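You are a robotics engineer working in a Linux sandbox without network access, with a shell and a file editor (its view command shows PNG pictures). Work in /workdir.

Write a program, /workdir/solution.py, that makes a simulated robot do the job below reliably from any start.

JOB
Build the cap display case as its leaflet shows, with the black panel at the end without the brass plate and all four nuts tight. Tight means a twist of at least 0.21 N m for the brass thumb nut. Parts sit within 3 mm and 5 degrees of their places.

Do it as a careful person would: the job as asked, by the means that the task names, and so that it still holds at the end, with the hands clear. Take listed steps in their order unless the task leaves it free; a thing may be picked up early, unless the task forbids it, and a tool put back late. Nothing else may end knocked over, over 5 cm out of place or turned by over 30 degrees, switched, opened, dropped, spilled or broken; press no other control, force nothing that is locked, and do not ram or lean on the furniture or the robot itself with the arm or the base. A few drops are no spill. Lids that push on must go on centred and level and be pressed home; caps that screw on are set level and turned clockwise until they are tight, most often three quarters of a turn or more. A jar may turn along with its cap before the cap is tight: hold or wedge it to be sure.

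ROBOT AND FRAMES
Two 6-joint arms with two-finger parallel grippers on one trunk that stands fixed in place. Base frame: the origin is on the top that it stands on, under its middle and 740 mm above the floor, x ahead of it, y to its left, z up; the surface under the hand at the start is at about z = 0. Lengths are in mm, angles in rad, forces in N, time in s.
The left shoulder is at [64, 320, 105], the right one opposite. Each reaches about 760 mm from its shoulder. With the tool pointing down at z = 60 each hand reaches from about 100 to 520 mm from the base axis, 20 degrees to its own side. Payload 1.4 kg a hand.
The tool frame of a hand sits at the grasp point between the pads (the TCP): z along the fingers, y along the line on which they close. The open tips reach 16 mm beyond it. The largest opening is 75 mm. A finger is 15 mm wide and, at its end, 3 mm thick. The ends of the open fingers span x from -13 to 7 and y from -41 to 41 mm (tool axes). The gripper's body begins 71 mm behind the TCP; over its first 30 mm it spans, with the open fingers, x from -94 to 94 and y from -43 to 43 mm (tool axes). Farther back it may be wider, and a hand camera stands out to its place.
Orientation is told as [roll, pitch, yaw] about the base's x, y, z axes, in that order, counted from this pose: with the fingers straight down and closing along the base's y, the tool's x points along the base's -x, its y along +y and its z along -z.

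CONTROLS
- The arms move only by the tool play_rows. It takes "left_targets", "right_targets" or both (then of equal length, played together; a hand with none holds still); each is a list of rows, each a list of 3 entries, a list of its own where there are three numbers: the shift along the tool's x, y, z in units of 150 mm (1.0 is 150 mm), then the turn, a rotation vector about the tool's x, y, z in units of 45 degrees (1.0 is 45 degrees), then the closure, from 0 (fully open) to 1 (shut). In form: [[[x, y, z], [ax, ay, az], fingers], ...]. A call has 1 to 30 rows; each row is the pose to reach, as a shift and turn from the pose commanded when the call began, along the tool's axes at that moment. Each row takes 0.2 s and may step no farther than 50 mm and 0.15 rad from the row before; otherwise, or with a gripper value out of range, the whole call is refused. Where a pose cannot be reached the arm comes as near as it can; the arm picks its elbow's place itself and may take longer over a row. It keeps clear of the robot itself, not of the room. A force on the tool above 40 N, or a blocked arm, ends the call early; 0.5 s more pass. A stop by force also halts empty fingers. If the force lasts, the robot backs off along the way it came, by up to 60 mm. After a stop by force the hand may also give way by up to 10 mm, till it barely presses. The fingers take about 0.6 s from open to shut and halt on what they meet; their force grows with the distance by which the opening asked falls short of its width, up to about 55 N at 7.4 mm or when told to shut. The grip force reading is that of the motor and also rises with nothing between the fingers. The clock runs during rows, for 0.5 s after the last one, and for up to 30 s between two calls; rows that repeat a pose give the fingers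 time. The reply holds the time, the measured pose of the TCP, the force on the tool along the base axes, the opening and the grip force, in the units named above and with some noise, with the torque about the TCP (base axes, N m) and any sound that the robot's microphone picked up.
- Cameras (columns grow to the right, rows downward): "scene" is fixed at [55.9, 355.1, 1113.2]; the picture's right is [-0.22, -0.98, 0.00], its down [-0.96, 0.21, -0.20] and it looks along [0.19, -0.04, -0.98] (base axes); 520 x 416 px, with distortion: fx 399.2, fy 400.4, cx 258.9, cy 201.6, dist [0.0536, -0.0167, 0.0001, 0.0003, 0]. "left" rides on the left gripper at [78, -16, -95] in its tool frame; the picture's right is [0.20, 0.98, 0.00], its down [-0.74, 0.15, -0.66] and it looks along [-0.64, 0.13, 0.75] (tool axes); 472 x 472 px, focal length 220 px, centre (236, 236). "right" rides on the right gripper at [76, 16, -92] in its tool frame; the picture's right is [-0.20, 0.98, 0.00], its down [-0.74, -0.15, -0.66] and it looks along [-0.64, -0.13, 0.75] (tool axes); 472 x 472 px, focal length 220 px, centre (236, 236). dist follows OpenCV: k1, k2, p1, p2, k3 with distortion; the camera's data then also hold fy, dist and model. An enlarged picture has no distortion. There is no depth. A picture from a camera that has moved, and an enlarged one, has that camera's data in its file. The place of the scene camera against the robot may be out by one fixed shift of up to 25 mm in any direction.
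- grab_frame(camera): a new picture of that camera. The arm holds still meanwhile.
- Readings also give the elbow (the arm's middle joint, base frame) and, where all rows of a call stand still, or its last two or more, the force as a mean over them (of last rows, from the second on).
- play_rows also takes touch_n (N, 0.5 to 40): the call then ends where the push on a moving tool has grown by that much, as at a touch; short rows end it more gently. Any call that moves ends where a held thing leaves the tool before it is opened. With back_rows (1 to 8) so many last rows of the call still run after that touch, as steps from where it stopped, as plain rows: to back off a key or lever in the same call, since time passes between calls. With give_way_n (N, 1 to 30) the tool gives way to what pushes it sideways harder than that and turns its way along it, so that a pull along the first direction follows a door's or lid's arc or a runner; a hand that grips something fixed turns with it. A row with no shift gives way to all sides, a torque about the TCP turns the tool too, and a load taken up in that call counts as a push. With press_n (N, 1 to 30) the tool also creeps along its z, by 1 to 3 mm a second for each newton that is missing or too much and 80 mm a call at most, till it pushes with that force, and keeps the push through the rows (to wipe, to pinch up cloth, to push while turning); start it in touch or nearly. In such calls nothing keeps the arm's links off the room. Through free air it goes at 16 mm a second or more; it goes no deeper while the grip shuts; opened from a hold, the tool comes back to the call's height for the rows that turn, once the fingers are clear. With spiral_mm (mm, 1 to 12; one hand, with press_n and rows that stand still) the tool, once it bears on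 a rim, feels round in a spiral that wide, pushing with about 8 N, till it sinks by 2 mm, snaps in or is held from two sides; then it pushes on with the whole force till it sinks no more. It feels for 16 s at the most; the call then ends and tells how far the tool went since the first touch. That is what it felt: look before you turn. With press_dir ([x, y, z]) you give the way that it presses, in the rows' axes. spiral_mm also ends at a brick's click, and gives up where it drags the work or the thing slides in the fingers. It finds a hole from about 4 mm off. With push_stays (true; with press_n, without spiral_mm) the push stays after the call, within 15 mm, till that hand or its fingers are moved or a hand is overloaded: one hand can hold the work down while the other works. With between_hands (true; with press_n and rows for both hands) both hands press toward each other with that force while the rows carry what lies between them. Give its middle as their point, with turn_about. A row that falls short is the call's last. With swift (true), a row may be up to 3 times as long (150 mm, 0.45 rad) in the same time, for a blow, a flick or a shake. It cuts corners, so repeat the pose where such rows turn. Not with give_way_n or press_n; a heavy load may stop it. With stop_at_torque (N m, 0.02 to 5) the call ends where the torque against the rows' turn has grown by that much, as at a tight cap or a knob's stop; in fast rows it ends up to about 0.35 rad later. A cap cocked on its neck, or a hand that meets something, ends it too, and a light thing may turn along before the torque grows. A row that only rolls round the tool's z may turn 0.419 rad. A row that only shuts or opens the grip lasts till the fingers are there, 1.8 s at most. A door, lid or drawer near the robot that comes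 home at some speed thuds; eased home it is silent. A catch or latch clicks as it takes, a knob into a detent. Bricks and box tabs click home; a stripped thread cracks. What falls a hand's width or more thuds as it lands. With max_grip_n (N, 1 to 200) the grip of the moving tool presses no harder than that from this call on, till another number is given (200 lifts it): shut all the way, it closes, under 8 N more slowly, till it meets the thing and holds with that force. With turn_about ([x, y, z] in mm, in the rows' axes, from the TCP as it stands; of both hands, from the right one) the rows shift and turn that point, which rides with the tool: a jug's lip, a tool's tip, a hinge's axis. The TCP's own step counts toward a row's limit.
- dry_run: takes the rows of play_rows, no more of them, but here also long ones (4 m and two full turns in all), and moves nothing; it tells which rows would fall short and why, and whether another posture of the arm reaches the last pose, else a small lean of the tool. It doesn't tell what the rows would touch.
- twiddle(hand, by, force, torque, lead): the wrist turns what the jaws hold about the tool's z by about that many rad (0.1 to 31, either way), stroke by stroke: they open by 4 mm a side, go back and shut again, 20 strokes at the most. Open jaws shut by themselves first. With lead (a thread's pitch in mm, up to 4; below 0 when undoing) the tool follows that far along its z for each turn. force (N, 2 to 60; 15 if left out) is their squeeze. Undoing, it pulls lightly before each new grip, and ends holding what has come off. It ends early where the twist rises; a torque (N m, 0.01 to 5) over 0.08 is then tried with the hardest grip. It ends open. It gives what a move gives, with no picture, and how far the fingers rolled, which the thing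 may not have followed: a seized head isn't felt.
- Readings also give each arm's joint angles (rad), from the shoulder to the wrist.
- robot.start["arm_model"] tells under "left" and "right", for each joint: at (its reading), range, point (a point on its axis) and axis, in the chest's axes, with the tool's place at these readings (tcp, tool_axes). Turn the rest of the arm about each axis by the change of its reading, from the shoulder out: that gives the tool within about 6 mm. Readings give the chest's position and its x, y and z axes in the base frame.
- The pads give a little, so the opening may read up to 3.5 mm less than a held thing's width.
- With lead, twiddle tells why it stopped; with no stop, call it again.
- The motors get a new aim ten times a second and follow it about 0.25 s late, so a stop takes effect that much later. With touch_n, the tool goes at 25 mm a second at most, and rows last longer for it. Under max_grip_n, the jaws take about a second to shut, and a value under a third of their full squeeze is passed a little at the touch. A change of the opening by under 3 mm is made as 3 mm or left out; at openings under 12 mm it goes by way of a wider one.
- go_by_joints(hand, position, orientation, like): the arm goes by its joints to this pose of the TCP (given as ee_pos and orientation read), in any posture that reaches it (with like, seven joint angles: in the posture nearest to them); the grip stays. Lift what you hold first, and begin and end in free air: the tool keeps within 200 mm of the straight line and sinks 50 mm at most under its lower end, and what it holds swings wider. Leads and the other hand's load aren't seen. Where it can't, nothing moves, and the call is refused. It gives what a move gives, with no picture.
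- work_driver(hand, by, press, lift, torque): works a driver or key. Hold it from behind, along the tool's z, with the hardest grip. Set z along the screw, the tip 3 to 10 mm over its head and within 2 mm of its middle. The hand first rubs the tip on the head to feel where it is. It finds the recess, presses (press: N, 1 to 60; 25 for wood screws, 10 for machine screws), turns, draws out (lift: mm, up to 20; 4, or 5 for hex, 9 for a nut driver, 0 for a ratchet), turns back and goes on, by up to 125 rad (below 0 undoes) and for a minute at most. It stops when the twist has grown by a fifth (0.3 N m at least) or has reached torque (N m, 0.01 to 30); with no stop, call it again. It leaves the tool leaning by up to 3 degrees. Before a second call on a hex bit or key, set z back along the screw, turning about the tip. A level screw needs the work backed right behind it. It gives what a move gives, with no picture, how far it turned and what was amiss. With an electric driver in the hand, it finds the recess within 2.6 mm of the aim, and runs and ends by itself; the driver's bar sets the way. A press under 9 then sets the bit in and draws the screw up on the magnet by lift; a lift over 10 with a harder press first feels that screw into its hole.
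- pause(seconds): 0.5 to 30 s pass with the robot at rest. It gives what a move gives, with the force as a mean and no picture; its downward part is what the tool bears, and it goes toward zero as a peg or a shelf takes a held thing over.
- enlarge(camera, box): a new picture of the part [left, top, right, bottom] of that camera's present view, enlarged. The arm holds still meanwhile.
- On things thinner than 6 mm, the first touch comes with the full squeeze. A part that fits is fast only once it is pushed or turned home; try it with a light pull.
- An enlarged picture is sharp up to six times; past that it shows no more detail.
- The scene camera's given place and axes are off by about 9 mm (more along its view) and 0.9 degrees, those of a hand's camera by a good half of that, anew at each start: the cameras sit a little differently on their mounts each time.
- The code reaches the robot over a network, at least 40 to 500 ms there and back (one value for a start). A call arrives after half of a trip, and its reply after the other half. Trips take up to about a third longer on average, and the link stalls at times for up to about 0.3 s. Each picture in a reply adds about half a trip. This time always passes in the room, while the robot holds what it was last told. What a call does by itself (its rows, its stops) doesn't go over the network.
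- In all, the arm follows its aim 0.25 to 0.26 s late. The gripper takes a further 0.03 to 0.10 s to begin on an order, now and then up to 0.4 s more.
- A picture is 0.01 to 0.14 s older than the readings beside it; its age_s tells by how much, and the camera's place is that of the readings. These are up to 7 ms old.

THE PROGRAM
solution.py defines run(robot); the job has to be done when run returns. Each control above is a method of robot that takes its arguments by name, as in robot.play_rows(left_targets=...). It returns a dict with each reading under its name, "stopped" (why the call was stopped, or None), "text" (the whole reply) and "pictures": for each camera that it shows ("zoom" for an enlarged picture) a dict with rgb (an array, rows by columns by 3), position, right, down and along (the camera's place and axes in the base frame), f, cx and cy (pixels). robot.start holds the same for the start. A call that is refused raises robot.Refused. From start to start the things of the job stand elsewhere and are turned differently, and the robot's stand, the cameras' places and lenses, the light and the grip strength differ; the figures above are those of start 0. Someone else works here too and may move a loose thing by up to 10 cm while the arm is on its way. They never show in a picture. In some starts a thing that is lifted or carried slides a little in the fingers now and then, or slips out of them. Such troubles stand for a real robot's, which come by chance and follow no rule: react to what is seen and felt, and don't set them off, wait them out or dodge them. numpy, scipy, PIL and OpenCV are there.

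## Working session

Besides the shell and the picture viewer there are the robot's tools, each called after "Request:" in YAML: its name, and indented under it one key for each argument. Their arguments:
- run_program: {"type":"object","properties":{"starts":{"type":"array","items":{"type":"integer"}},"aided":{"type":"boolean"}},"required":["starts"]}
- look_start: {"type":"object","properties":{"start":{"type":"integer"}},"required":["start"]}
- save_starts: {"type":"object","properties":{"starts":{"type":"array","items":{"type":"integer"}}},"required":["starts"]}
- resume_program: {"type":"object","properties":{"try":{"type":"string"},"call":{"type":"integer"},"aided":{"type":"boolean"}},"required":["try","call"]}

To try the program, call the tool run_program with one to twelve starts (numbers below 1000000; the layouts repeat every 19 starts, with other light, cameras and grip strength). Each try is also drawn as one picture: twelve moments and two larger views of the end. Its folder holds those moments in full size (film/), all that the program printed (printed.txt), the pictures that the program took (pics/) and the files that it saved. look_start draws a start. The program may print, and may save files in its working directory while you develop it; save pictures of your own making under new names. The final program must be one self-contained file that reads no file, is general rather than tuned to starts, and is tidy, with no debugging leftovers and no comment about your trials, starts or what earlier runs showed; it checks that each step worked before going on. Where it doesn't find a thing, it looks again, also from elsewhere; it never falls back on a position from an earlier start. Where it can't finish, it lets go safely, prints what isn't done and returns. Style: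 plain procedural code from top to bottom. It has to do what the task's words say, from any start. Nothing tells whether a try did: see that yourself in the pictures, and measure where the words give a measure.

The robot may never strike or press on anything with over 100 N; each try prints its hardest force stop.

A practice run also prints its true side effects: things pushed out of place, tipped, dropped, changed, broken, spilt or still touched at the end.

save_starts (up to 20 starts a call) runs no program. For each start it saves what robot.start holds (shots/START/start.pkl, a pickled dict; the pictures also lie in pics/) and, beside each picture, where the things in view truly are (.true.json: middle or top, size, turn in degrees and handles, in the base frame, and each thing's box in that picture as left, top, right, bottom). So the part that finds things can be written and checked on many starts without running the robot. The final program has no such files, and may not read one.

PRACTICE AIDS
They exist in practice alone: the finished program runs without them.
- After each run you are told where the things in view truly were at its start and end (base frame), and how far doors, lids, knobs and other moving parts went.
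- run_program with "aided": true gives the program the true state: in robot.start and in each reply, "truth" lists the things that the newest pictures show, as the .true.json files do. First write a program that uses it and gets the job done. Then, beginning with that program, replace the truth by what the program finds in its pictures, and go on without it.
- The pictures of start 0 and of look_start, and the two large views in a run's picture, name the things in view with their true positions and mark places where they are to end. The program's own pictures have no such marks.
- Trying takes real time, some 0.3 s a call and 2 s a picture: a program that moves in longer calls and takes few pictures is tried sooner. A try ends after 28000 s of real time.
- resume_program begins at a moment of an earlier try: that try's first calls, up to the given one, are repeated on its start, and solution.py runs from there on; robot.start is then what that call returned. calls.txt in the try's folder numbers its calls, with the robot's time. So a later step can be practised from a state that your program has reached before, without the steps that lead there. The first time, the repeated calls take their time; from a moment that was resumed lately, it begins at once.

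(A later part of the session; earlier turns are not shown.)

```bash
cd /workdir; cat src/p1.py src/p2.py
```

```text
"""Builds the cap display case.  Lengths are in mm, angles in rad, poses are 4 x 4 matrices."""
import itertools

import cv2
import numpy as np
from scipy import ndimage
from scipy.spatial.transform import Rotation


class Trouble(Exception):
    """A step did not work."""


# ---------------------------------------------------------------- poses

DEG = np.pi / 180


def rot(vector):
    return cv2.Rodrigues(np.array(vector, float))[0]


def rotvec(R):
    return Rotation.from_matrix(R).as_rotvec()


def rx(angle):
    return rot([angle, 0, 0])


def ry(angle):
    return rot([0, angle, 0])


def rz(angle):
    return rot([0, 0, angle])


def pose(R=np.eye(3), place=(0, 0, 0)):
    T = np.eye(4)
    T[:3, :3], T[:3, 3] = R, place
    return T


def shift(x, y, z):
    return pose(place=(x, y, z))


def up(height):
    return shift(0, 0, height)


def flat(x, y, yaw=0.0, z=0.0):
    return pose(rz(yaw), (x, y, z))


def nudge(six):
    return pose(rot(six[:3]), six[3:6])


def six_of(T):
    return np.r_[rotvec(T[:3, :3]), T[:3, 3]]


def inv(T):
    return pose(T[:3, :3].T, -T[:3, :3].T @ T[:3, 3])


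def apply(T, points):
    return np.asarray(points, float) @ T[:3, :3].T + T[:3, 3]


def between(A, B, part):
    turn = rot(part * rotvec(A[:3, :3].T @ B[:3, :3]))
    return pose(A[:3, :3] @ turn, A[:3, 3] + part * (B[:3, 3] - A[:3, 3]))


def yaw_of(T):
    return np.arctan2(T[1, 0] - T[0, 1], T[0, 0] + T[1, 1])


def wrap(angle, period=2 * np.pi):
    return (angle + period / 2) % period - period / 2


def norm(vectors):
    return np.linalg.norm(vectors, axis=-1)


def corners(xs, ys, zs):
    return np.array(list(itertools.product(xs, ys, zs)), float)


# ---------------------------------------------------------------- the arms' geometry

DOWN = np.diag([-1.0, 1.0, -1.0])
SIDE = {'left': 1.0, 'right': -1.0}
LOW = np.array([-2.58, -1.535, 0.55, -1.535, -1.535, -2.059])
HIGH = np.array([2.58, 2.059, 3.054, 1.535, 1.535, 2.059])
UPPER, FORE, FORE_BEND = 264.0, np.hypot(245.0, 60.0), np.arctan2(60.0, 245.0)
WRIST_TO_TCP = pose(DOWN, (-44, 0, -166.3))
PADS = np.array([-3.0, 0.0, 8.0])


def shoulder(hand):
    return np.array([60.0, 300.0 * SIDE[hand], 105.0])


def forward(hand, q):
    """The tool's pose at the joint angles: base yaw, shoulder, elbow, wrist pitch, wrist yaw, roll."""
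    T = pose(rz(q[0]), shoulder(hand)) @ pose(ry(q[1]), (20, 0, 0))
    T = T @ pose(ry(q[2] - np.pi / 2), (0, 0, UPPER)) @ pose(ry(q[3] - np.pi / 2), (245, 0, 60))
    return T @ pose(rx(q[4]) @ rz(q[5]), (0, 0, -74)) @ WRIST_TO_TCP


def inverse(hand, T):
    """The joint angles for a pose of the tool; not numbers where the arm is too short."""
    wrist = apply(T, WRIST_TO_TCP[:3, 3]) - shoulder(hand)
    yaw = np.arctan2(wrist[1], wrist[0])
    R = rz(-yaw) @ T[:3, :3] @ DOWN
    pitch, swing, roll = np.arctan2(R[0, 2], R[2, 2]), -np.arcsin(R[1, 2]), np.arctan2(R[1, 0], R[1, 1])
    out, up = np.hypot(*wrist[:2]) - 20 + 74 * np.sin(pitch), wrist[2] + 74 * np.cos(pitch)
    span = np.hypot(out, up)
    if not UPPER - FORE < span < UPPER + FORE:
        return np.full(6, np.nan)
    lean = np.arctan2(out, up) - np.arccos((UPPER ** 2 + span ** 2 - FORE ** 2) / (2 * UPPER * span))
    elbow = np.pi - np.arccos((UPPER ** 2 + FORE ** 2 - span ** 2) / (2 * UPPER * FORE)) + FORE_BEND
    return np.array([yaw, lean, elbow, pitch - lean - elbow + np.pi, swing, roll])


def pointing(place, tilt, heading, roll=0.0):
    """A pose of the tool whose fingers lean from straight down by tilt toward heading."""
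    return pose(rz(heading) @ ry(-tilt) @ rz(roll) @ DOWN, place)


def hand_parts(width):
    """Two fingers and their carriage as corner points in the tool's frame."""
    parts = []
    for side in (-1, 1):
        inner = side * width / 2
        parts.append(np.vstack([corners((-13, 7), (inner, inner + side * 3.5), (16,)),
                                corners((-90, 8), (inner, inner + side * 12), (-55,)),
                                corners((-62, 6), (inner + side * 23,), (-44, -55))]))
    return parts + [corners((-95, 8), (-50, 50), (-55, -110))]


def camera_box(hand):
    return corners((72, 98), (-6 * SIDE[hand], -29 * SIDE[hand]), (-89, -116))


def self_clearance(hand, q):
    """How far the hand stays from its own upper arm, the other arm's column, the mast and the stand's foot."""
    outline = np.vstack([[(88, -17 * SIDE[hand], -112), (45, -10 * SIDE[hand], -118)],
                         corners((-85, 0), (-56, 0, 56), (-60,)), corners((-3,), (-37, 37), (10, -25))])
    points = apply(forward(hand, q), outline)
    root, way = shoulder(hand) + rz(q[0]) @ [20, 0, 0], rz(q[0]) @ ry(q[1]) @ [0, 0, 1]
    upper_arm = norm(points - root - np.clip((points - root) @ way, 0, UPPER)[:, None] * way) - 61
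    column, mast = norm(points[:, :2] - shoulder(hand)[:2] * [1, -1]) - 76, norm(points[:, :2] - [25, 0]) - 42
    beyond = abs(points) - [110, 416, 70]
    foot = norm(np.maximum(beyond, 0)) + np.minimum(beyond.max(1), 0) - 2
    return np.min([upper_arm, column, mast, foot])


# ---------------------------------------------------------------- moving

FRICTION = np.array([6.0, 8.0, 7.5, 6.0, 5.5, 5.5]) / 1000
STIFFNESS = np.array([80.0, 80.0, 80.0, 10.0, 10.0, 10.0]) * 1000
BACKLASH = 0.0023
ABOVE_ALL = 178.0


def read_pose(reply, hand):
    R = Rotation.from_euler('xyz', reply[hand + '_orientation']).as_matrix() @ DOWN
    return pose(R, reply[hand + '_ee_pos'])


def camera_pose(picture):
    axes = np.array([picture['right'], picture['down'], picture['along']]).T
    return pose(Rotation.from_matrix(axes).as_matrix(), picture['position'])


def new_arm(robot, hand):
    """An arm's state.  'fault' holds the errors of its stand (6), joints (6) and camera mount (6)."""
    tool = read_pose(robot.start, hand)
    q = inverse(hand, tool)
    return dict(robot=robot, hand=hand, lens=inv(tool) @ camera_pose(robot.start['pictures'][hand]),
                fault=np.zeros(18), sent=tool, q=q, aim=q, way=np.zeros(6), bias=np.zeros(6),
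                grip=0.0, width=robot.start[hand + '_gripper_width'], thing=None, whim=0.0,
                dice=np.random.default_rng(1))


def sag(q):
    """How far the gears yield to the arm's weight, by their spring and their backlash."""
    fore, pitch = q[1] + q[2] - np.pi / 2, q[1] + q[2] + q[3] - np.pi
    wrist, swing = -1.8 * np.sin(pitch), -0.66 * np.sin(q[4]) * np.cos(pitch)
    elbow = wrist + 5.4 * np.cos(fore) + 1.5 * np.sin(fore)
    lean = elbow + 8.9 * np.sin(q[1])
    return np.array([0, 0.62 * lean + 4.6 * (np.tanh((lean + 0.5) / 0.4) - 1), 1.1 * elbow, 3.6 * wrist,
                     8.4 * swing + 1.55 * np.tanh(swing / 0.03), 0]) / 1000


def tool_at(arm, q, fault=None):
    """Where the tool truly is at these joint readings."""
    fault = arm['fault'] if fault is None else fault
    return nudge(fault[:6]) @ forward(arm['hand'], q + fault[6:12] + sag(q))


def lens_at(arm, q, fault=None):
    fault = arm['fault'] if fault is None else fault
    return tool_at(arm, q, fault) @ arm['lens'] @ nudge(fault[12:])


def joints_for(arm, T):
    q = inverse(arm['hand'], inv(nudge(arm['fault'][:6])) @ T) - arm['fault'][6:12]
    return q - sag(q - sag(q - sag(q)))


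def tool_now(arm):
    return tool_at(arm, arm['q'])


def tool_aim(arm):
    return tool_at(arm, arm['aim'])


def joint_ends(arm):
    """The lowest and highest readings of the joints: an end is met by the reading or by the true angle."""
    errors = arm['fault'][6:12]
    return LOW + np.maximum(0.02 - errors, 0), HIGH - np.maximum(0.02 + errors, 0)


def leeway(arm, T):
    """The least angle left to any joint's end at this pose; negative where it can't be taken."""
    q = joints_for(arm, T)
    if np.isnan(q[0]):
        return -1.0
    low, high = joint_ends(arm)
    return min((q - low).min(), (high - q).min(), self_clearance(arm['hand'], q) / 150)


def hand_points(arm):
    """The corners of the hand and of what it holds, which may hang a little low, in the tool's frame."""
    load = [apply(arm['held'] @ up(z), arm['thing']['kind']['box']) for z in (0, -12) if arm['thing']]
    return np.vstack(hand_parts(arm['width']) + [camera_box(arm['hand'])] + load)


def take_reading(arm, tool):
    """Keeps the joint angles; the base joint's link follows its motor with backlash."""
    q = inverse(arm['hand'], tool)
    q[0] = np.clip(arm['q'][0], q[0] - BACKLASH, q[0] + BACKLASH)
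    arm['q'] = q


def take_reply(arm, reply):
    hand = arm['hand']
    take_reading(arm, read_pose(reply, hand))
    arm['width'] = reply[hand + '_gripper_width']
    arm['force'], arm['torque'] = np.array(reply[hand + '_ft_force']), np.array(reply[hand + '_wrist_torque'])


def restart_command(arm):
    """Sets the commanded pose anew to where the arm is, so that later rows count from a known pose."""
    hand = arm['hand']
    T = forward(hand, np.clip(arm['q'], LOW, HIGH))
    angles = Rotation.from_matrix(T[:3, :3] @ DOWN).as_euler('xyz')
    try:
        take_reply(arm, arm['robot'].go_by_joints(hand=hand, position=T[:3, 3].tolist(), orientation=angles.tolist()))
    except arm['robot'].Refused:
        pass
    arm['sent'], arm['aim'], arm['way'], arm['bias'] = T, arm['q'], np.zeros(6), np.zeros(6)


def give(arm, q, point, force):
    """How far the soft joints have to be led for this point of the tool to push with force."""
    here = apply(forward(arm['hand'], q), point)
    slopes = [(apply(forward(arm['hand'], q + 1e-4 * change), point) - here) / 1e-4 for change in np.eye(6)]
    return np.array(slopes) @ force / STIFFNESS


def play(arm, path, push=0.0, **options):
    """Plays joint angles, a row each, leading every joint by its friction and by push."""
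    hand, poses, sent, (low, high) = arm['hand'], [], arm['sent'], joint_ends(arm)
    for q in path:
        if np.isnan(q[0]):
            raise Trouble('a pose is out of reach')
        arm['way'] = np.clip(arm['way'] + (q - arm['aim']) / 0.003, -1, 1)
        arm['aim'] = q
        lead = arm['bias'] + arm['way'] * FRICTION + push
        goal = forward(hand, np.clip(q + lead, low - 0.025, high + 0.025))
        step = six_of(inv(sent) @ goal)
        count = int(max(norm(step[:3]) / 0.145, norm(step[3:]) / 48)) + 1
        poses += [between(sent, goal, (k + 1) / count) for k in range(count)]
        sent = goal
    for first in range(0, len(poses), 30):
        steps = [six_of(inv(arm['sent']) @ T) for T in poses[first:first + 30]]
        rows = [[(s[3:] / 150).tolist(), (s[:3] / (np.pi / 4)).tolist(), arm['grip']] for s in steps]
        reply = arm['robot'].play_rows(**{hand + '_targets': rows}, **options)
        arm['sent'] = poses[first + len(rows) - 1]
        take_reply(arm, reply)
        if reply['stopped'] or any('out of reach' in key for key in reply):
            restart_command(arm)
            if reply['stopped']:
                raise Trouble(f"the arm was {reply['stopped']}")
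            if norm((tool_now(arm) - tool_at(arm, path[-1]))[:3, 3]) > 25:
                raise Trouble('a pose is out of reach')
            return


def eased(count):
    return (1 - np.cos(np.pi * np.arange(1, count + 1) / count)) / 2


def glide(arm, goal, step=15.0, rest=0):
    """Moves the tool along a straight line."""
    start = tool_aim(arm)
    change = six_of(inv(start) @ goal)
    count = int(1.5 * max(norm(change[3:]), 300 * norm(change[:3])) / step) + 1
    path = [joints_for(arm, between(start, goal, part)) for part in eased(count)]
    play(arm, path + path[-1:] * rest)


def raised(arm, q, floor):
    """The joint angles with the shoulder leant back, then the elbow opened, till hand and load are above floor."""
    q, points = q.copy(), hand_points(arm)
    while apply(tool_at(arm, q), points)[:, 2].min() < floor and q[2] > LOW[2]:
        q[1 if q[1] > -0.8 else 2] -= 0.01
    return q


def drawn_in(arm, q, reach=290.0):
    """Joint angles that hold the tool as q does, but no farther out than reach."""
    T = tool_at(arm, q)
    out = T[:2, 3] - shoulder(arm['hand'])[:2]
    for radius in np.arange(reach, norm(out), 20.0):
        nearer = shift(*(out * (radius / norm(out) - 1)), 0) @ T
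        if leeway(arm, nearer) > 0.02:
            return joints_for(arm, nearer)
    return q


def travel(arm, goal, step=40.0, rest=0, floor=ABOVE_ALL):
    """Goes by the joints to the joint angles goal, over everything on the table and drawn in while it swings."""
    stops = [arm['aim'], raised(arm, arm['aim'], floor), raised(arm, goal, floor), goal]
    if abs(goal[0] - arm['aim'][0]) > 0.3:
        stops[2:2] = [drawn_in(arm, stops[1]), drawn_in(arm, stops[2])]
    path = []
    for k, (start, end) in enumerate(zip(stops, stops[1:])):
        if abs(end - start).max() > 1e-6:
            count = int(1.3 * norm((end - start) * [400, 400, 350, 300, 250, 250]) / step) + 1
            leg = [start + part * (end - start) for part in eased(count)]
            path += [raised(arm, q, floor) for q in leg] if 0 < k < len(stops) - 2 else leg
    play(arm, path + [goal] * rest)


def straight_above(arm, T):
    """The pose over T at which the hand and its load clear everything, or as near to that as the arm gets."""
    points = hand_points(arm)
    while apply(T, points)[:, 2].min() < ABOVE_ALL and leeway(arm, up(4) @ T) > 0.01:
        T = up(4) @ T
    return T


def rise(arm):
    here = tool_aim(arm)
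    above = straight_above(arm, here)
    if above is not here:
        glide(arm, above)


def go_to(arm, goal):
    """Rises, crosses over everything on the table and comes straight down to goal."""
    points = hand_points(arm)
    if norm((apply(tool_aim(arm), points) - apply(goal, points))[:, :2]).max() > 8:
        rise(arm)
        start, end = tool_aim(arm), straight_above(arm, goal)
        line = [between(start, end, part) for part in np.linspace(0, 1, 20)]
        if all(leeway(arm, T) > 0 and apply(T, points)[:, 2].min() > ABOVE_ALL - 2 for T in line):
            glide(arm, end, 25)
        else:
            travel(arm, joints_for(arm, end), 25 if arm['thing'] else 40)
    glide(arm, goal, 12, rest=1)


def trim(arm, gain=0.7):
    """After a move: leads each joint from now on by what it has fallen short of its aim."""
    arm['bias'] = arm['bias'] + gain * (arm['aim'] - arm['q'])


def settle(arm, goal, near=1.0, points=PADS[None]):
    """Brings the tool to goal in free air, till these points of it are that near to their places sideways."""
    if abs(joints_for(arm, goal) - arm['aim']).max() > 1e-6:
        glide(arm, goal, 5, rest=1)
    bias = arm['bias']
    for k in range(14):
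        miss = apply(tool_now(arm), points) - apply(goal, points)
        if DEV.get('talk'): log('settle', k, miss, 'aim', arm['aim'].round(3) * 1000, 'off', (arm['q'] - arm['aim']) * 1000, 'bias', arm['bias'] * 1000, arm['force'], arm['torque'])  # dev
        if norm(miss * [1, 1, 0.35]).max() < near * (1 + k / 20):
            break
        if norm(miss).max() > (8 if k > 3 else 30):
            log('MISS', k, miss)
            arm['bias'] = bias
            raise Trouble('something is in the way')
        lead = 0.8 * (arm['aim'] - arm['q'])
        way = np.clip(arm['way'] + lead / FRICTION, -1, 1) if k else arm['way']
        arm['bias'], arm['way'] = arm['bias'] + lead - (way - arm['way']) * FRICTION, way
        play(arm, [arm['aim']] * 2)
    DEV['settle'].append((near, k, norm(miss * [1, 1, 0.35]).max()))


def relax(arm):
    """Takes the lead off the joints, so that the hand neither pushes nor pulls."""
    bias = arm['bias']
    for part in (0.6, 0.3, 0) if abs(bias).max() > 0.04 else (0,):
        arm['aim'], arm['bias'], arm['way'] = arm['q'], part * bias, np.zeros(6)
        play(arm, [arm['aim']] * 2)


def set_grip(arm, width, force=200):
    """Opens the fingers to width, or shuts them with force for a width of 0."""
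    arm['grip'] = 1.0 if width == 0 else float(np.clip(1 - width / 75.5, 0, 1))
    play(arm, [arm['aim']] * 2, max_grip_n=force)
```

```bash
cd /workdir; cat src/p4.py src/p6.py; cat tmp/t17.py; cat tmp/t4.py
```

```text
# ---------------------------------------------------------------- the kit

PLINTH_TOP, POST_TOP, ROD_TOP, PEG_OFFSET = 24.0, 144.0, 158.0, 35.0
POST_HEIGHT, PANEL_HEIGHT, LID_THICK, NUT_HEIGHT, THREAD_TURNS = 128.0, 119.0, 3.2, 14.0, 6.3
NUT_SEAT = POST_TOP + LID_THICK
RODS = [(146.0, -98.0), (146.0, 98.0), (-146.0, -98.0), (-146.0, 98.0)]


def plinth_shape():
    lines = rectangle(164, 116, PLINTH_TOP) + rectangle(164, 116, 2.5)
    for rod in RODS:
        lines += rectangle(11.5, 11.5, PLINTH_TOP, rod)
    rods = [(*rod, [(2.6, 30), (2.6, 144), (2.9, 146), (2.9, 155)], False) for rod in RODS]
    return shape(lines, 4.0, rods, [[(-164, -116, -5), (164, 116, PLINTH_TOP)]])


def post_shape(gap):
    """The frame of a post, as of a panel, is at the middle of its top."""
    side = np.array([(11, -11, 0), (11, -2.3, 0), (6, -2.3, 0), (6, 2.3, 0), (11, 2.3, 0)])
    top = np.vstack([side @ rz(k * np.pi / 2).T for k in range(4)])
    outer, drop = top[abs(top).max(1) > 10], np.array([0, 0, POST_HEIGHT])
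    lines = chain(top) + [(p, p - drop) for p in outer]
    lines += [(a - drop, b - drop) for a, b in chain(outer) if norm(a - b) > 6]
    return shape(lines, gap, [(0, 0, [(4.5, 0), (3.5, 0), (0, 0)], True)], [[(-11, -11, -POST_HEIGHT), (11, 11, 0)]])


def joined(base, part, place):
    """A shape with the straight edges and the boxes of another added at place."""
    (points, ways), (more_points, more_ways) = base['straight'], part['straight']
    return dict(base, straight=(np.vstack([points, more_points + place]), np.vstack([ways, more_ways])),
                solids=np.vstack([base['solids'], part['solids'] + place]))


def frame_shape():
    """The dark border of the lid."""
    bars = [[(x - 4.7, -114, 0), (x + 4.7, 114, LID_THICK)] for x in (-157.1, 157.1)]
    bars += [[(-161.8, y - 4.7, 0), (161.8, y + 4.7, LID_THICK)] for y in (-109.3, 109.3)]
    return shape(rectangle(161.8, 114, LID_THICK) + rectangle(152.3, 104.5, LID_THICK), 4.0, solids=bars)


def panel_shape(length):
    lines = rectangle(length / 2, 1.55, 0) + rectangle(length / 2, 1.55, -PANEL_HEIGHT)
    lines += [(p, p - [0, 0, PANEL_HEIGHT]) for p in corners((-length / 2, length / 2), (-1.55, 1.55), (0,))]
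    return shape(lines, 3.0, solids=[[(-length / 2, -1.55, -PANEL_HEIGHT), (length / 2, 1.55, 0)]])


def block_shape():
    dome = [(0, 0), (66.2, 0)] + [(66.2 * np.cos(a), 8 + 56.4 * np.sin(a)) for a in np.linspace(0, 1.35, 14)]
    return shape(turned=[(0, 0, dome, False), (0, 0, [(10.1, 66), (10.1, 81.6), (0, 81.6)], True)])


def lid_shape():
    lines = rectangle(161.8, 114, LID_THICK) + rectangle(161.8, 114, 0.2) + rectangle(152.3, 104.5, LID_THICK)
    knob = (0, 0, [(0, 19), (13.3, 19), (13.3, 27.5), (0, 27.5)], False)
    return shape(lines, 4.0, [knob], [[(-161.8, -114, -3), (161.8, 114, LID_THICK)]])


def nut_shape():
    """A disc that stands on a collar."""
    outline = [(0, 0), (3.1, 0), (7.7, 0), (7.7, 3.9), (13.7, 3.9)] + [(r, NUT_HEIGHT) for r in (13.7, 3.1, 0)]
    solids = [[(-r * np.cos(a), -r * np.sin(a), low), (r * np.cos(a), r * np.sin(a), NUT_HEIGHT)]
              for r, low in ((7.7, 0), (13.7, 3.9)) for a in np.arange(15, 90, 15) * DEG]
    return shape(turned=[(0, 0, outline, True)], solids=solids)


def even(zone):
    return zone / max(zone.sum(), 1)


def ring(x, y, inner, outer):
    return even((np.hypot(x, y) >= inner) & (np.hypot(x, y) < outer))


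def band(x, y, half_x, half_y, inner, outer):
    beyond = np.maximum(abs(x) - half_x, abs(y) - half_y)
    return even((beyond >= inner) & (beyond < outer))


def plinth_pattern(x, y):
    return [band(x, y, 164, 116, -25, 0) - band(x, y, 164, 116, 0, 25)]


def lid_pattern(x, y):
    return [band(x, y, 162, 114, -9, 0) - (band(x, y, 162, 114, 2, 10) + band(x, y, 162, 114, -20, -11)) / 2]


def nut_pattern(x, y):
    return [ring(x, y, 0, 13) - ring(x, y, 17, 26)]


def block_pattern(x, y):
    return [ring(x, y, 0, 60) - 0.4 * ring(x, y, 70, 95)]


def post_pattern(x, y):
    top = even((np.maximum(abs(x), abs(y)) < 10.5) & (np.minimum(abs(x), abs(y)) > 3.3))
    return [top - 0.6 * ring(x, y, 0, 3.2) - 0.4 * band(x, y, 0, 0, 12, 17)]


def lying_post_pattern(x, y):
    half = POST_HEIGHT / 2
    return [band(x + half, y, half, 11, -11, 0) - band(x + half, y, half, 11, 3, 15)]


def panel_pattern(length):
    def pattern(x, y):
        line, beside = abs(y) < 1.6, (abs(y) > 3.5) & (abs(y) < 8)

        def stripe(start, end):
            part = (x > start) & (x < end)
            return even(line & part) - even(beside & part)
        end = length / 2
        return [stripe(0, end) / 2 + stripe(end - 25, end) / 2 - stripe(end, end + 20) * 0.7,
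                stripe(-end, 0) / 2 + stripe(-end, 25 - end) / 2 - stripe(-end - 20, -end) * 0.7]
    return pattern


def grasps(spots, tilts, headings):
    """Poses of the tool in a thing's frame, with the middle of the pads at each of the spots."""
    return [pointing(spot, tilt * DEG, heading * DEG) @ shift(*-PADS)
            for spot in spots for tilt in tilts for heading in headings]


def nut_grasp(tilt, heading):
    return pointing((0, 0, 11 + tilt / DEG / 10), tilt, heading) @ shift(*-PADS)


def panel_kind(name, length, dark):
    half = length / 2
    leans = [pose(rx(angle * DEG)) for angle in (-6, -4, -2, 2, 4, 6)]
    sways = [up(-PANEL_HEIGHT) @ pose(rx(angle * DEG)) @ up(PANEL_HEIGHT) for angle in (-5, -2.5, 2.5, 5)]
    shifts = [shift(x, 0, 0) for x in range(-40, 41, 5) if x]
    return dict(name=name, shape=panel_shape(length), box=corners((-half, 0, half), (-2, 2), (-PANEL_HEIGHT, 0)),
                tops=corners(np.linspace(-half, half, 24), (0,), (0,)), dark=dark,
                pattern=panel_pattern(length), tint=(-2, 0 if dark else 2, 0.7), span=(-1, 1.5), height=127.0,
                size=half + 22, step=1.5, turns=np.arange(-20, 20.1, 1) * DEG, least=0.05, apart=25,
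                plain=0.3, rests=127.0, levels=(0, 16), border=-50, sure=0.58, lean=(0.06, 0.003),
                changes=[leans + sways, shifts] * 2, sways=sways,
                width=3.1, opening=24, fold=2, weight=length / 230,
                grasps=grasps(corners((-40, -20, 0, 20, 40), (0,), (-16, -26)), range(24, 57, 4), (0, 180)))


# A kind of part is described by:
#   shape, box, tops       its edges, the corners round it, and its highest points
#   pattern ... apart      how it shows from above (see likely_places), and the score that is plain proof
#   rests, levels, border  its height at first, how much higher it may come to stand, and the y beyond which
#                          the left hand looks for it
#   sure, lean, changes    the agreement that proves a fit, how far it may lean, and further starts for a fit
#   sways                  how it may have tipped over in its slot
#   handles, set_down      where the pads take it once it has fallen over, with z toward the end that is to come up;
#                          the pads' height as it is set down again, and the lean from which it then rights itself
#   width ... grasps       how it is held, with the order of its symmetry about z
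LATTICE = [shift(*step) for step in corners((-2.5, 0, 2.5), (-2.5, 0, 2.5), (0,)) if step.any()]
ON_EDGE = [flat(0, 0, yaw * DEG, 13.7) @ pose(ry(np.pi / 2)) @ up(-9) for yaw in range(0, 360, 20)]
PLINTH = dict(name='plinth', shape=plinth_shape(), box=corners((-164, 0, 164), (-116, 116), (PLINTH_TOP, 90)),
              tops=np.array([(*rod, ROD_TOP) for rod in RODS]),
              pattern=plinth_pattern, tint=(1, -1.55, 0.55), span=(-0.15, 0.2), height=15.0,
              size=230, step=4, turns=np.arange(-36, 37, 2) * DEG, least=0.03, apart=50,
              rests=0.0, levels=(0,), border=-50, sure=0.45, lean=(0.002, 0.002), changes=[LATTICE])
LID = dict(name='lid', shape=lid_shape(), box=corners((-162, 0, 162), (-114, 114), (0, 20)),
           tops=corners((-9, 9), (-9, 9), (27.5,)),
           pattern=lid_pattern, tint=(-0.6, -0.4, 0), span=(-0.3, 1), height=3.0,
           size=215, step=3, turns=np.arange(-40, 41, 1.5) * DEG, least=0.1, apart=30,
           rests=0.0, levels=(0, POST_TOP, ROD_TOP), border=200, sure=0.52, lean=(0.002, 0.002), changes=[],
           width=26.6, opening=50, fold=2, weight=5.0, grasps=grasps([(0, 0, 22)], range(0, 46, 5), range(0, 360, 15)))
NUT = dict(name='nut', shape=nut_shape(), box=corners((-14, 14), (-14, 14), (0, NUT_HEIGHT)),
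           tops=corners((-9, 9), (-9, 9), (NUT_HEIGHT,)),
           pattern=nut_pattern, tint=(0, 1, -1), span=(-0.1, 0.8), height=9.0,
           size=28, step=2, turns=np.zeros(1), least=0.15, apart=24,
           rests=0.0, levels=(0, NUT_SEAT, PLINTH_TOP), border=200, sure=0.55, lean=(0.002, 0.002),
           changes=[[up(3), up(6)], ON_EDGE], handles=[up(9)], set_down=(18, 30 * DEG),
           width=27.2, opening=42, fold=24, weight=0.6,
           grasps=[nut_grasp(tilt * DEG, heading * DEG) for tilt in range(0, 41, 5) for heading in range(0, 360, 15)])
BLOCK = dict(name='cap block', shape=block_shape(), box=corners((-66, 66), (-66, 66), (0, 82)),
             tops=np.vstack([corners((-7, 7), (-7, 7), (82,)), corners((-35, 35), (-35, 35), (46,))]),
             pattern=block_pattern, tint=(1, -0.2, -0.8), span=(-0.3, 0.8), height=28.0,
             size=98, step=4, turns=np.zeros(1), least=0.02, apart=40,
             rests=0.0, levels=(0, PLINTH_TOP), border=-50, sure=0.46, lean=(0.002, 0.002), changes=[],
             width=20.2, opening=44, fold=24, weight=1.5,
             grasps=grasps([(0, 0, 78)], range(10, 61, 5), range(0, 360, 15)))
POST = dict(name='post', shape=post_shape(0.7), box=corners((-11, 11), (-11, 11), (-POST_HEIGHT, 0)),
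            tops=corners((-11, 0, 11), (-11, 0, 11), (0,)),
            pattern=post_pattern, tint=(0, 0, 1), span=(-1.5, 1), height=140.0,
            size=25, step=1.25, turns=np.arange(-45, 45, 7.5) * DEG, least=0.15, apart=25, plain=0.7,
            rests=140.0, levels=(0, -12, 12), border=-50, sure=0.5, lean=(0.01, 0.01), changes=[],
            handles=[up(-20), up(20 - POST_HEIGHT) @ pose(rx(np.pi))], set_down=(POST_HEIGHT - 20, 2 * DEG),
            width=22.0, opening=42, fold=4, weight=0.8,
            grasps=grasps([(0, 0, -20), (0, 0, -32), (0, 0, -44)], range(24, 57, 3), range(0, 360, 90)))
LYING_POST = dict(name='post', shape=POST['shape'], box=POST['box'], tops=POST['tops'], stance=pose(ry(np.pi / 2)),
                  pattern=lying_post_pattern, tint=(-1, 0, 1), span=(-0.2, 0.4), height=18.0,
                  size=145, step=3, turns=np.arange(0, 360, 3) * DEG, least=0.1, apart=25,
                  rests=11.0, levels=(0, PLINTH_TOP), border=-50, sure=0.54, lean=(0.002, 0.002),
                  changes=[[up(-64) @ pose(rx(yaw * DEG), (0, y, 0)) @ up(64)
                            for yaw in range(-24, 25, 4) for y in (-6, 0, 6)], [up(z) for z in range(-24, 25, 6)]] * 2)
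SHORT = panel_kind('short panel', 182.0, False)
BLACK = panel_kind('black panel', 182.0, True)
LONG = panel_kind('long panel', 278.0, False)


# ---------------------------------------------------------------- finding things

OTHER = {'left': 'right', 'right': 'left'}
PARKED = {'left': 1.2, 'right': -0.55}


def lookouts(arm):
    """Postures high over the table from which the hand's camera can look, and the world as seen from each."""
    postures, points, side = [], hand_points(arm), SIDE[arm['hand']]
    while len(postures) < 2500:
        reach, bearing, z, tilt, heading, roll = arm['dice'].uniform([130, -1.3, 190, 0.1, -1.0, -1.7],
                                                                     [420, 1.9, 340, 0.87, 1.0, 1.7])
        place = shoulder(arm['hand']) * [1, 1, 0] + rz(side * bearing) @ [reach, 0, z]
        T = pointing(place, tilt, side * bearing + heading, roll)
        hand = apply(T, points)
        inside = hand[:, 2].min() > ABOVE_ALL + 12 and hand[:, 0].max() < 470 and hand[:, 1].min() > -480
        if inside and norm(hand[:, :2]).min() > 110 and leeway(arm, T) > 0.11:
            postures.append(joints_for(arm, T))
    return np.array(postures), np.array([inv(lens_at(arm, q)) for q in postures])


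def viewpoints(arm, points, count, favour):
    """Postures that differ much from each other and together show the points, in a short order."""
    postures, eyes = arm['lookouts']
    seen = np.einsum('nij,pj->npi', eyes[:, :3, :3], points) + eyes[:, None, :3, 3]
    u, v = np.moveaxis(seen[..., :2] / np.maximum(seen[..., 2:], 1), -1, 0)
    worth = ((abs(u) < 0.97) & (v > -0.97) & (v < -0.08)) / (norm(seen) + 100)
    novelty, luck, chosen = np.ones(len(postures)), favour * arm['dice'].uniform(0.85, 1, len(postures)), []
    for _ in range(count):
        k = (worth.sum(1) * novelty * luck).argmax()
        worth = worth * np.where(worth[k] > 0, 0.6, 1)
        novelty = np.minimum(novelty, norm((postures - postures[k]) * [1.5, 2, 2, 2, 1, 0.6]) / 2)
        chosen.append(postures[k])
    order = [arm['aim']]
    while chosen:
        order.append(chosen.pop(norm(np.array(chosen) - order[-1]).argmin()))
    return order[1:]


def look_round(arm, points, count, close_ups=(), favour=1.0):
    rise(arm)
    shots = []
    for q in viewpoints(arm, points, count, favour):
        travel(arm, q, rest=2)
        shots.append(shoot(arm, close_ups))
    return shots


def portions(kind, T):
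    """The parts of a thing that get an enlarged picture each."""
    box = apply(T, kind['box'])
    return [box[:8], box[4:]] if len(box) > 8 else [box]


def stand_by(arm, T):
    """Brings the empty hand to a pose high over the table, unless it is there."""
    if abs(joints_for(arm, T) - arm['aim']).max() > 1e-6:
        rise(arm)
        travel(arm, joints_for(arm, T))


def park(arm, bearing=None):
    """Puts the hand out of the way, high up and to its own side."""
    bearing = PARKED[arm['hand']] if bearing is None else bearing
    stand_by(arm, pointing(shoulder(arm['hand']) + rz(bearing) @ [230, 0, 165], 0.55, bearing))


def alone(job, hand):
    """Gives an arm, with the other one out of its way."""
    park(job[OTHER[hand]])
    return job[hand]


def looker(job, kind, y):
    return alone(job, 'left' if y > kind['border'] else 'right')


def near(T, distance):
    """The area round a pose."""
    return T[0, 3] - distance, T[0, 3] + distance, T[1, 3] - distance, T[1, 3] + distance, yaw_of(T)


def overview(job, kind, area, levels):
    """Enlarged pictures from the scene camera that together show the area."""
    park(job['right'])
    park(job['left'], -0.7 if area[2] + area[3] > 700 else None)
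    robot, shots, reach = job['left']['robot'], [], kind['size']
    whole, eye = job['scene picture'], job['scene camera']
    xs, ys = (np.linspace(low - reach, high + reach, int((high - low + 2 * reach) / (220 * kind['step'])) + 2)
              for low, high in (area[:2], area[2:4]))
    for x, y in itertools.product(zip(xs, xs[1:]), zip(ys, ys[1:])):
        spots = project(whole, apply(inv(eye), corners(x, y, np.add(levels, kind['height']))))
        box = np.clip([spots.min(0) - 3, spots.max(0) + 3], 0, whole['rgb'].shape[1::-1]).astype(int)
        if (box[1] - box[0]).min() > 20:
            picture = robot.enlarge(camera='scene', box=box.ravel().tolist())['pictures']['zoom']
            shots.append(dict(pictures=[picture], eye=eye, hidden=np.zeros(picture['rgb'].shape[:2], bool)))
    keep('over_' + kind['name'].split()[0], shots)
    return shots


def survey(job, kind, area, levels, views):
    """Shots of an area: so many by a hand's camera or, for no views, those of the scene camera."""
    log('SURVEY', kind['name'], views, np.array(area), levels)
    if not views:
        return overview(job, kind, area, levels)
    spots = corners(np.linspace(*area[:2], 8), np.linspace(*area[2:4], 8), np.add(levels, kind['height']))
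    shots = look_round(looker(job, kind, np.mean(area[2:4])), spots, views)
    keep('survey_' + kind['name'].split()[0], shots, area=area, levels=levels)
    return shots


def brightness(shots, points):
    """The median of the green light at the points, relative to each picture as a whole."""
    values = []
    for shot in shots:
        seen, level = apply(inv(shot['eye']), points), np.median(shot['pictures'][0]['rgb'][..., 1])
        for picture in shot['pictures'][1:]:
            u, v = np.round(project(picture, seen[in_sight(shot, seen, picture)])).astype(int).T
            values += list(picture['rgb'][v, u, 1] / level)
    return np.median(values) if values else np.nan


def other_panel(shots, kind, T, agree):
    """Whether the panel that was fitted at T is one of the other colour, or a shorter one."""
    if kind['dark'] != (brightness(shots, apply(T, kind['tops'])) < 0.68):
        log('bright %.2f' % brightness(shots, apply(T, kind['tops'])))
        return True
    ends = [T @ shift(x, 0, 0) for x in (-48, 48) if kind is LONG]
    fits = (fit(shots, SHORT['shape'], end, [0.003] * 3 + [5, 1, 1], (6, 3, 2, 1.5)) for end in ends)
    return any(share > agree + 0.08 for _, share, _ in fits)


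def right_way_up(shots, T):
    """The pose of a nut that lies flat at T, with its collar below or on top.  Only the near half of a collar
    on top shows, so it is taken to be there where it agrees nearly as well as a plain top."""
    over, doubt = up(17.9) @ pose(rx(np.pi)), [0.002] * 3 + [3] * 3
    upright, plain, collared = T if T[2, 2] > 0 else T @ over, 0, 0
    for shot in shots:
        seen, share, _ = fit([shot], NUT['shape'], upright, doubt, (6, 4, 3, 2, 1.5))
        plain, collared = plain + share, collared + fit([shot], NUT['shape'], seen @ over, doubt, (2, 1.5))[1]
    log('collar %.2f' % (collared / max(plain, 1e-6)))
    return upright @ over if collared > 0.86 * plain else upright


def examine(shots, kind, guess, height_doubt):
    """Fits a thing near guess.  Gives its pose, and how surely it is there by its edges and its pattern."""
    reaches = (12, 8, 5, 3, 2, 1.5) if kind['step'] > 2 else (6, 4, 3, 2, 1.5)
    T, agree = best_fit(shots, kind, guess, [*kind['lean'], 0.1, 8, 8, height_doubt], reaches)
    if kind is NUT and abs(T[2, 2]) > 0.7:
        T = right_way_up(shots, T)
    check('locate', kind, T, agree, shots, guess)
    if 'dark' in kind and other_panel(shots, kind, T, agree):
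        log('other panel')
        return T, 0.0
    if 'plain' in kind:
        log('pattern %.2f' % pattern_score(shots, kind, T))
        agree -= 0.15 * np.clip(1 - pattern_score(shots, kind, T) / kind['plain'], 0, 1)
    return T, agree


def locate(arm, kind, guess, height_doubt=0.5):
    """Looks closely at a thing that should be near guess, and once more if in doubt.
    Gives its pose or None, and the shots."""
    shots, T = [], guess
    for _ in range(2):
        shots += look_round(arm, apply(T, np.vstack([kind['box'], kind['tops']])), 3, portions(kind, T))
        T, proof = examine(shots, kind, T, height_doubt)
        if proof < kind['sure'] + 0.2:
            for start in likely_places(shots, kind, near(guess, 0.6 * kind['apart']), [guess[2, 3] - kind['rests']], 1):
                T, proof = max((T, proof), examine(shots, kind, start, height_doubt), key=lambda result: result[1])
        if not -0.15 < proof - kind['sure'] < 0.05:
            break
    return T if proof > kind['sure'] else None, shots


def search(job, kind, count, home, last, others=(), allowed=lambda T: True):
    """Finds the poses of so many things of a kind, apart from the others: where they were last, else round
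    there on whatever they may have come to stand, else in their home area, in ever more pictures."""
    found, seen = [], []

    def is_new(T, failed=()):
        tried = any(norm((T - other)[:3, 3]) < kind['apart'] / 2 for other in failed)
        return allowed(T) and not tried and all(norm((T - other)[:2, 3]) > kind['apart'] for other in [*others, *found])

    def is_at(form, guess):
        T, shots = locate(looker(job, kind, guess[1, 3]), form, guess, 2 if last else 0.5)
        seen.extend(shots)
        if T is None or not is_new(T):
            return False
        found.append(T)
        return True

    def try_places(form, shots, area):
        failed = []
        while shots and len(found) < count and len(failed) < 3:
            places = likely_places(shots, form, area, form['levels'] if last else (0,), 10)
            guess = next((T for T in places if is_new(T, failed)), None)
            if guess is None:
                break
            if not is_at(form, guess):
                failed.append(guess)

    areas = [near(T, 130) for T in last if not (is_new(T) and is_at(kind, T))] + [home]
    for views, area in itertools.product((10, 0, 16), areas):
        if len(found) < count:
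            shots = survey(job, kind, area, kind['levels'] if last else (0,), views)
            seen.extend(shots if views else [])
            for form in (POST, LYING_POST) if kind is POST and last else (kind,):
                try_places(form, seen if views else shots, area)
    if len(found) < count:
        raise Trouble(f"the {kind['name']} is not to be seen")
    return found


from t4 import *
def st(run,k):
    job=state(f'{run}/state{k}.pkl')
    job['stands']=np.vstack([apply(t['pose'], t['kind']['tops']) for t in state(f'{run}/state2.pkl')['things'] if t['pose'][2, 3] > 100]) * [1, 1, 0] + [0, 0, 25]
    return job
def show(job,thing):
    t0=time.time(); tops,ground=obstacles(job,thing),ground_under(job,thing['pose'])
    for h in (SIDE if thing['kind'] is NUT else ['left']):
        w,g,s=choose_turn(job[h],thing,ground,tops)
        if g is None: print('  ',h,'none'); continue
        A,B=thing['pose']@g,s@g
        way=[up(40)@between(A,B,p) for p in np.linspace(0,1,30)]
        print('  ',h,'%.2f'%w,'take',A[:3,3].round(0),'tilt %.0f'%(np.arcsin(-A[2,0])/DEG),'put',B[:3,3].round(0),'tilt %.0f'%(np.arcsin(-B[2,0])/DEG),'lean %.0f'%(np.arccos(np.clip(s[2,2],-1,1))/DEG),'low',round(min(ease_of_taking(job[h],thing['kind'],T,tops,0) for T in way),2),'%.1fs'%(time.time()-t0))
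OVER=up(14)@pose(rx(np.pi))
if __name__=='__main__':
  job=st('035_start55',7); p=parts(job,POST)[0]
  for x,y,yaw,z in (263,390,142,11),(263,390,50,11),(263,390,100,11),(263,390,10,11),(246,666,-15,11),(300,280,30,11),(400,250,-40,11),(330,180,10,35),(200,80,100,35):
    p['pose']=flat(x,y,yaw*DEG,z)@LYING_POST['stance']@up(64); print('post',x,y,yaw); show(job,p)
  job=st('035_start43',2); p=parts(job,NUT)[0]
  for x,y,z in (441,-346,0),(482,-319,0),(560,-200,0),(300,-100,3.2),(410,20,3.2),(200,-260,0):
    for n,S in ('over',OVER),('rim',ON_EDGE[0]),('rim',ON_EDGE[5]),('rim',ON_EDGE[9]):
        p['pose']=flat(x,y,0,z)@S; print(n,x,y); show(job,p)
  job=st('035_start43',16); p=parts(job,NUT)[0]
  for x,y,z in (380,62,147.2),(355,154,147.2),(262,29,147.2),(520,40,0):
    for n,S in ('over',OVER),('rim',ON_EDGE[5]):
        p['pose']=flat(x,y,0,z)@S; print(n,x,y); show(job,p)
import sys; sys.path.insert(0,'/workdir')
from lab import *
G=load_src(*ALL); globals().update(G)
def state(f): return load_state('/workdir/runs/'+f)[0]
if __name__=='__main__':
  import os
  for st in (3,6,7,9,10,11,12):
    job=state(f'027_start{st}/state6.pkl'); arm=job['left']; t0=time.time()
    print(st,'watch leeway',[round(leeway(job[h],WATCHING[h]),2) for h in SIDE],end=' ')
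    out=[]
    for k in (0,3,1,2):
        seat=job['case']['pose']@flat(*RODS[k],0,POST_TOP)
        res=[(choose_grasp(arm,POST,t['pose'],seat,tops_but(job,t),70,150),t) for t in parts(job,POST)]
        (w,g,s),t=max(res,key=lambda r:r[0][0])
        e=ease_of_putting(arm,POST,s@g,tops_but(job,t),150)
        gaps=[gap for gap in range(14,33,2) if leeway(arm,up(142+gap+4)@s@g)>0.01]
        out.append('%.2f/t%.0f/z%.0f/p%.0f/g%s'%(w,np.arccos(-g[2,2])/DEG,apply(g,PADS)[2],e[1]/DEG,gaps[-1:]))
        t['pose']=s; t['built']=True
    for kind,seat in (SHORT,flat(-146,0,np.pi/2)),(BLACK,flat(146,0,np.pi/2)),(LONG,flat(0,-98)),(LONG,flat(0,98)):
        seat=job['case']['pose']@up(143)@seat
        res=[(choose_grasp(arm,kind,t['pose'],seat,tops_but(job,t),130,128),t) for t in parts(job,kind)]
        (w,g,s),t=max(res,key=lambda r:r[0][0])
        gaps=[gap for gap in range(14,33,2) if leeway(arm,up(120+gap+4)@s@g)>0.01]
        out.append('%.2f/t%.0f/x%.0f/z%.0f/g%s'%(w,np.arccos(-g[2,2])/DEG,*apply(g,PADS)[[0,2]],gaps[-1:]))
        t['pose']=s; t['built']=True
    print(*out,'%.0fs'%(time.time()-t0))
```

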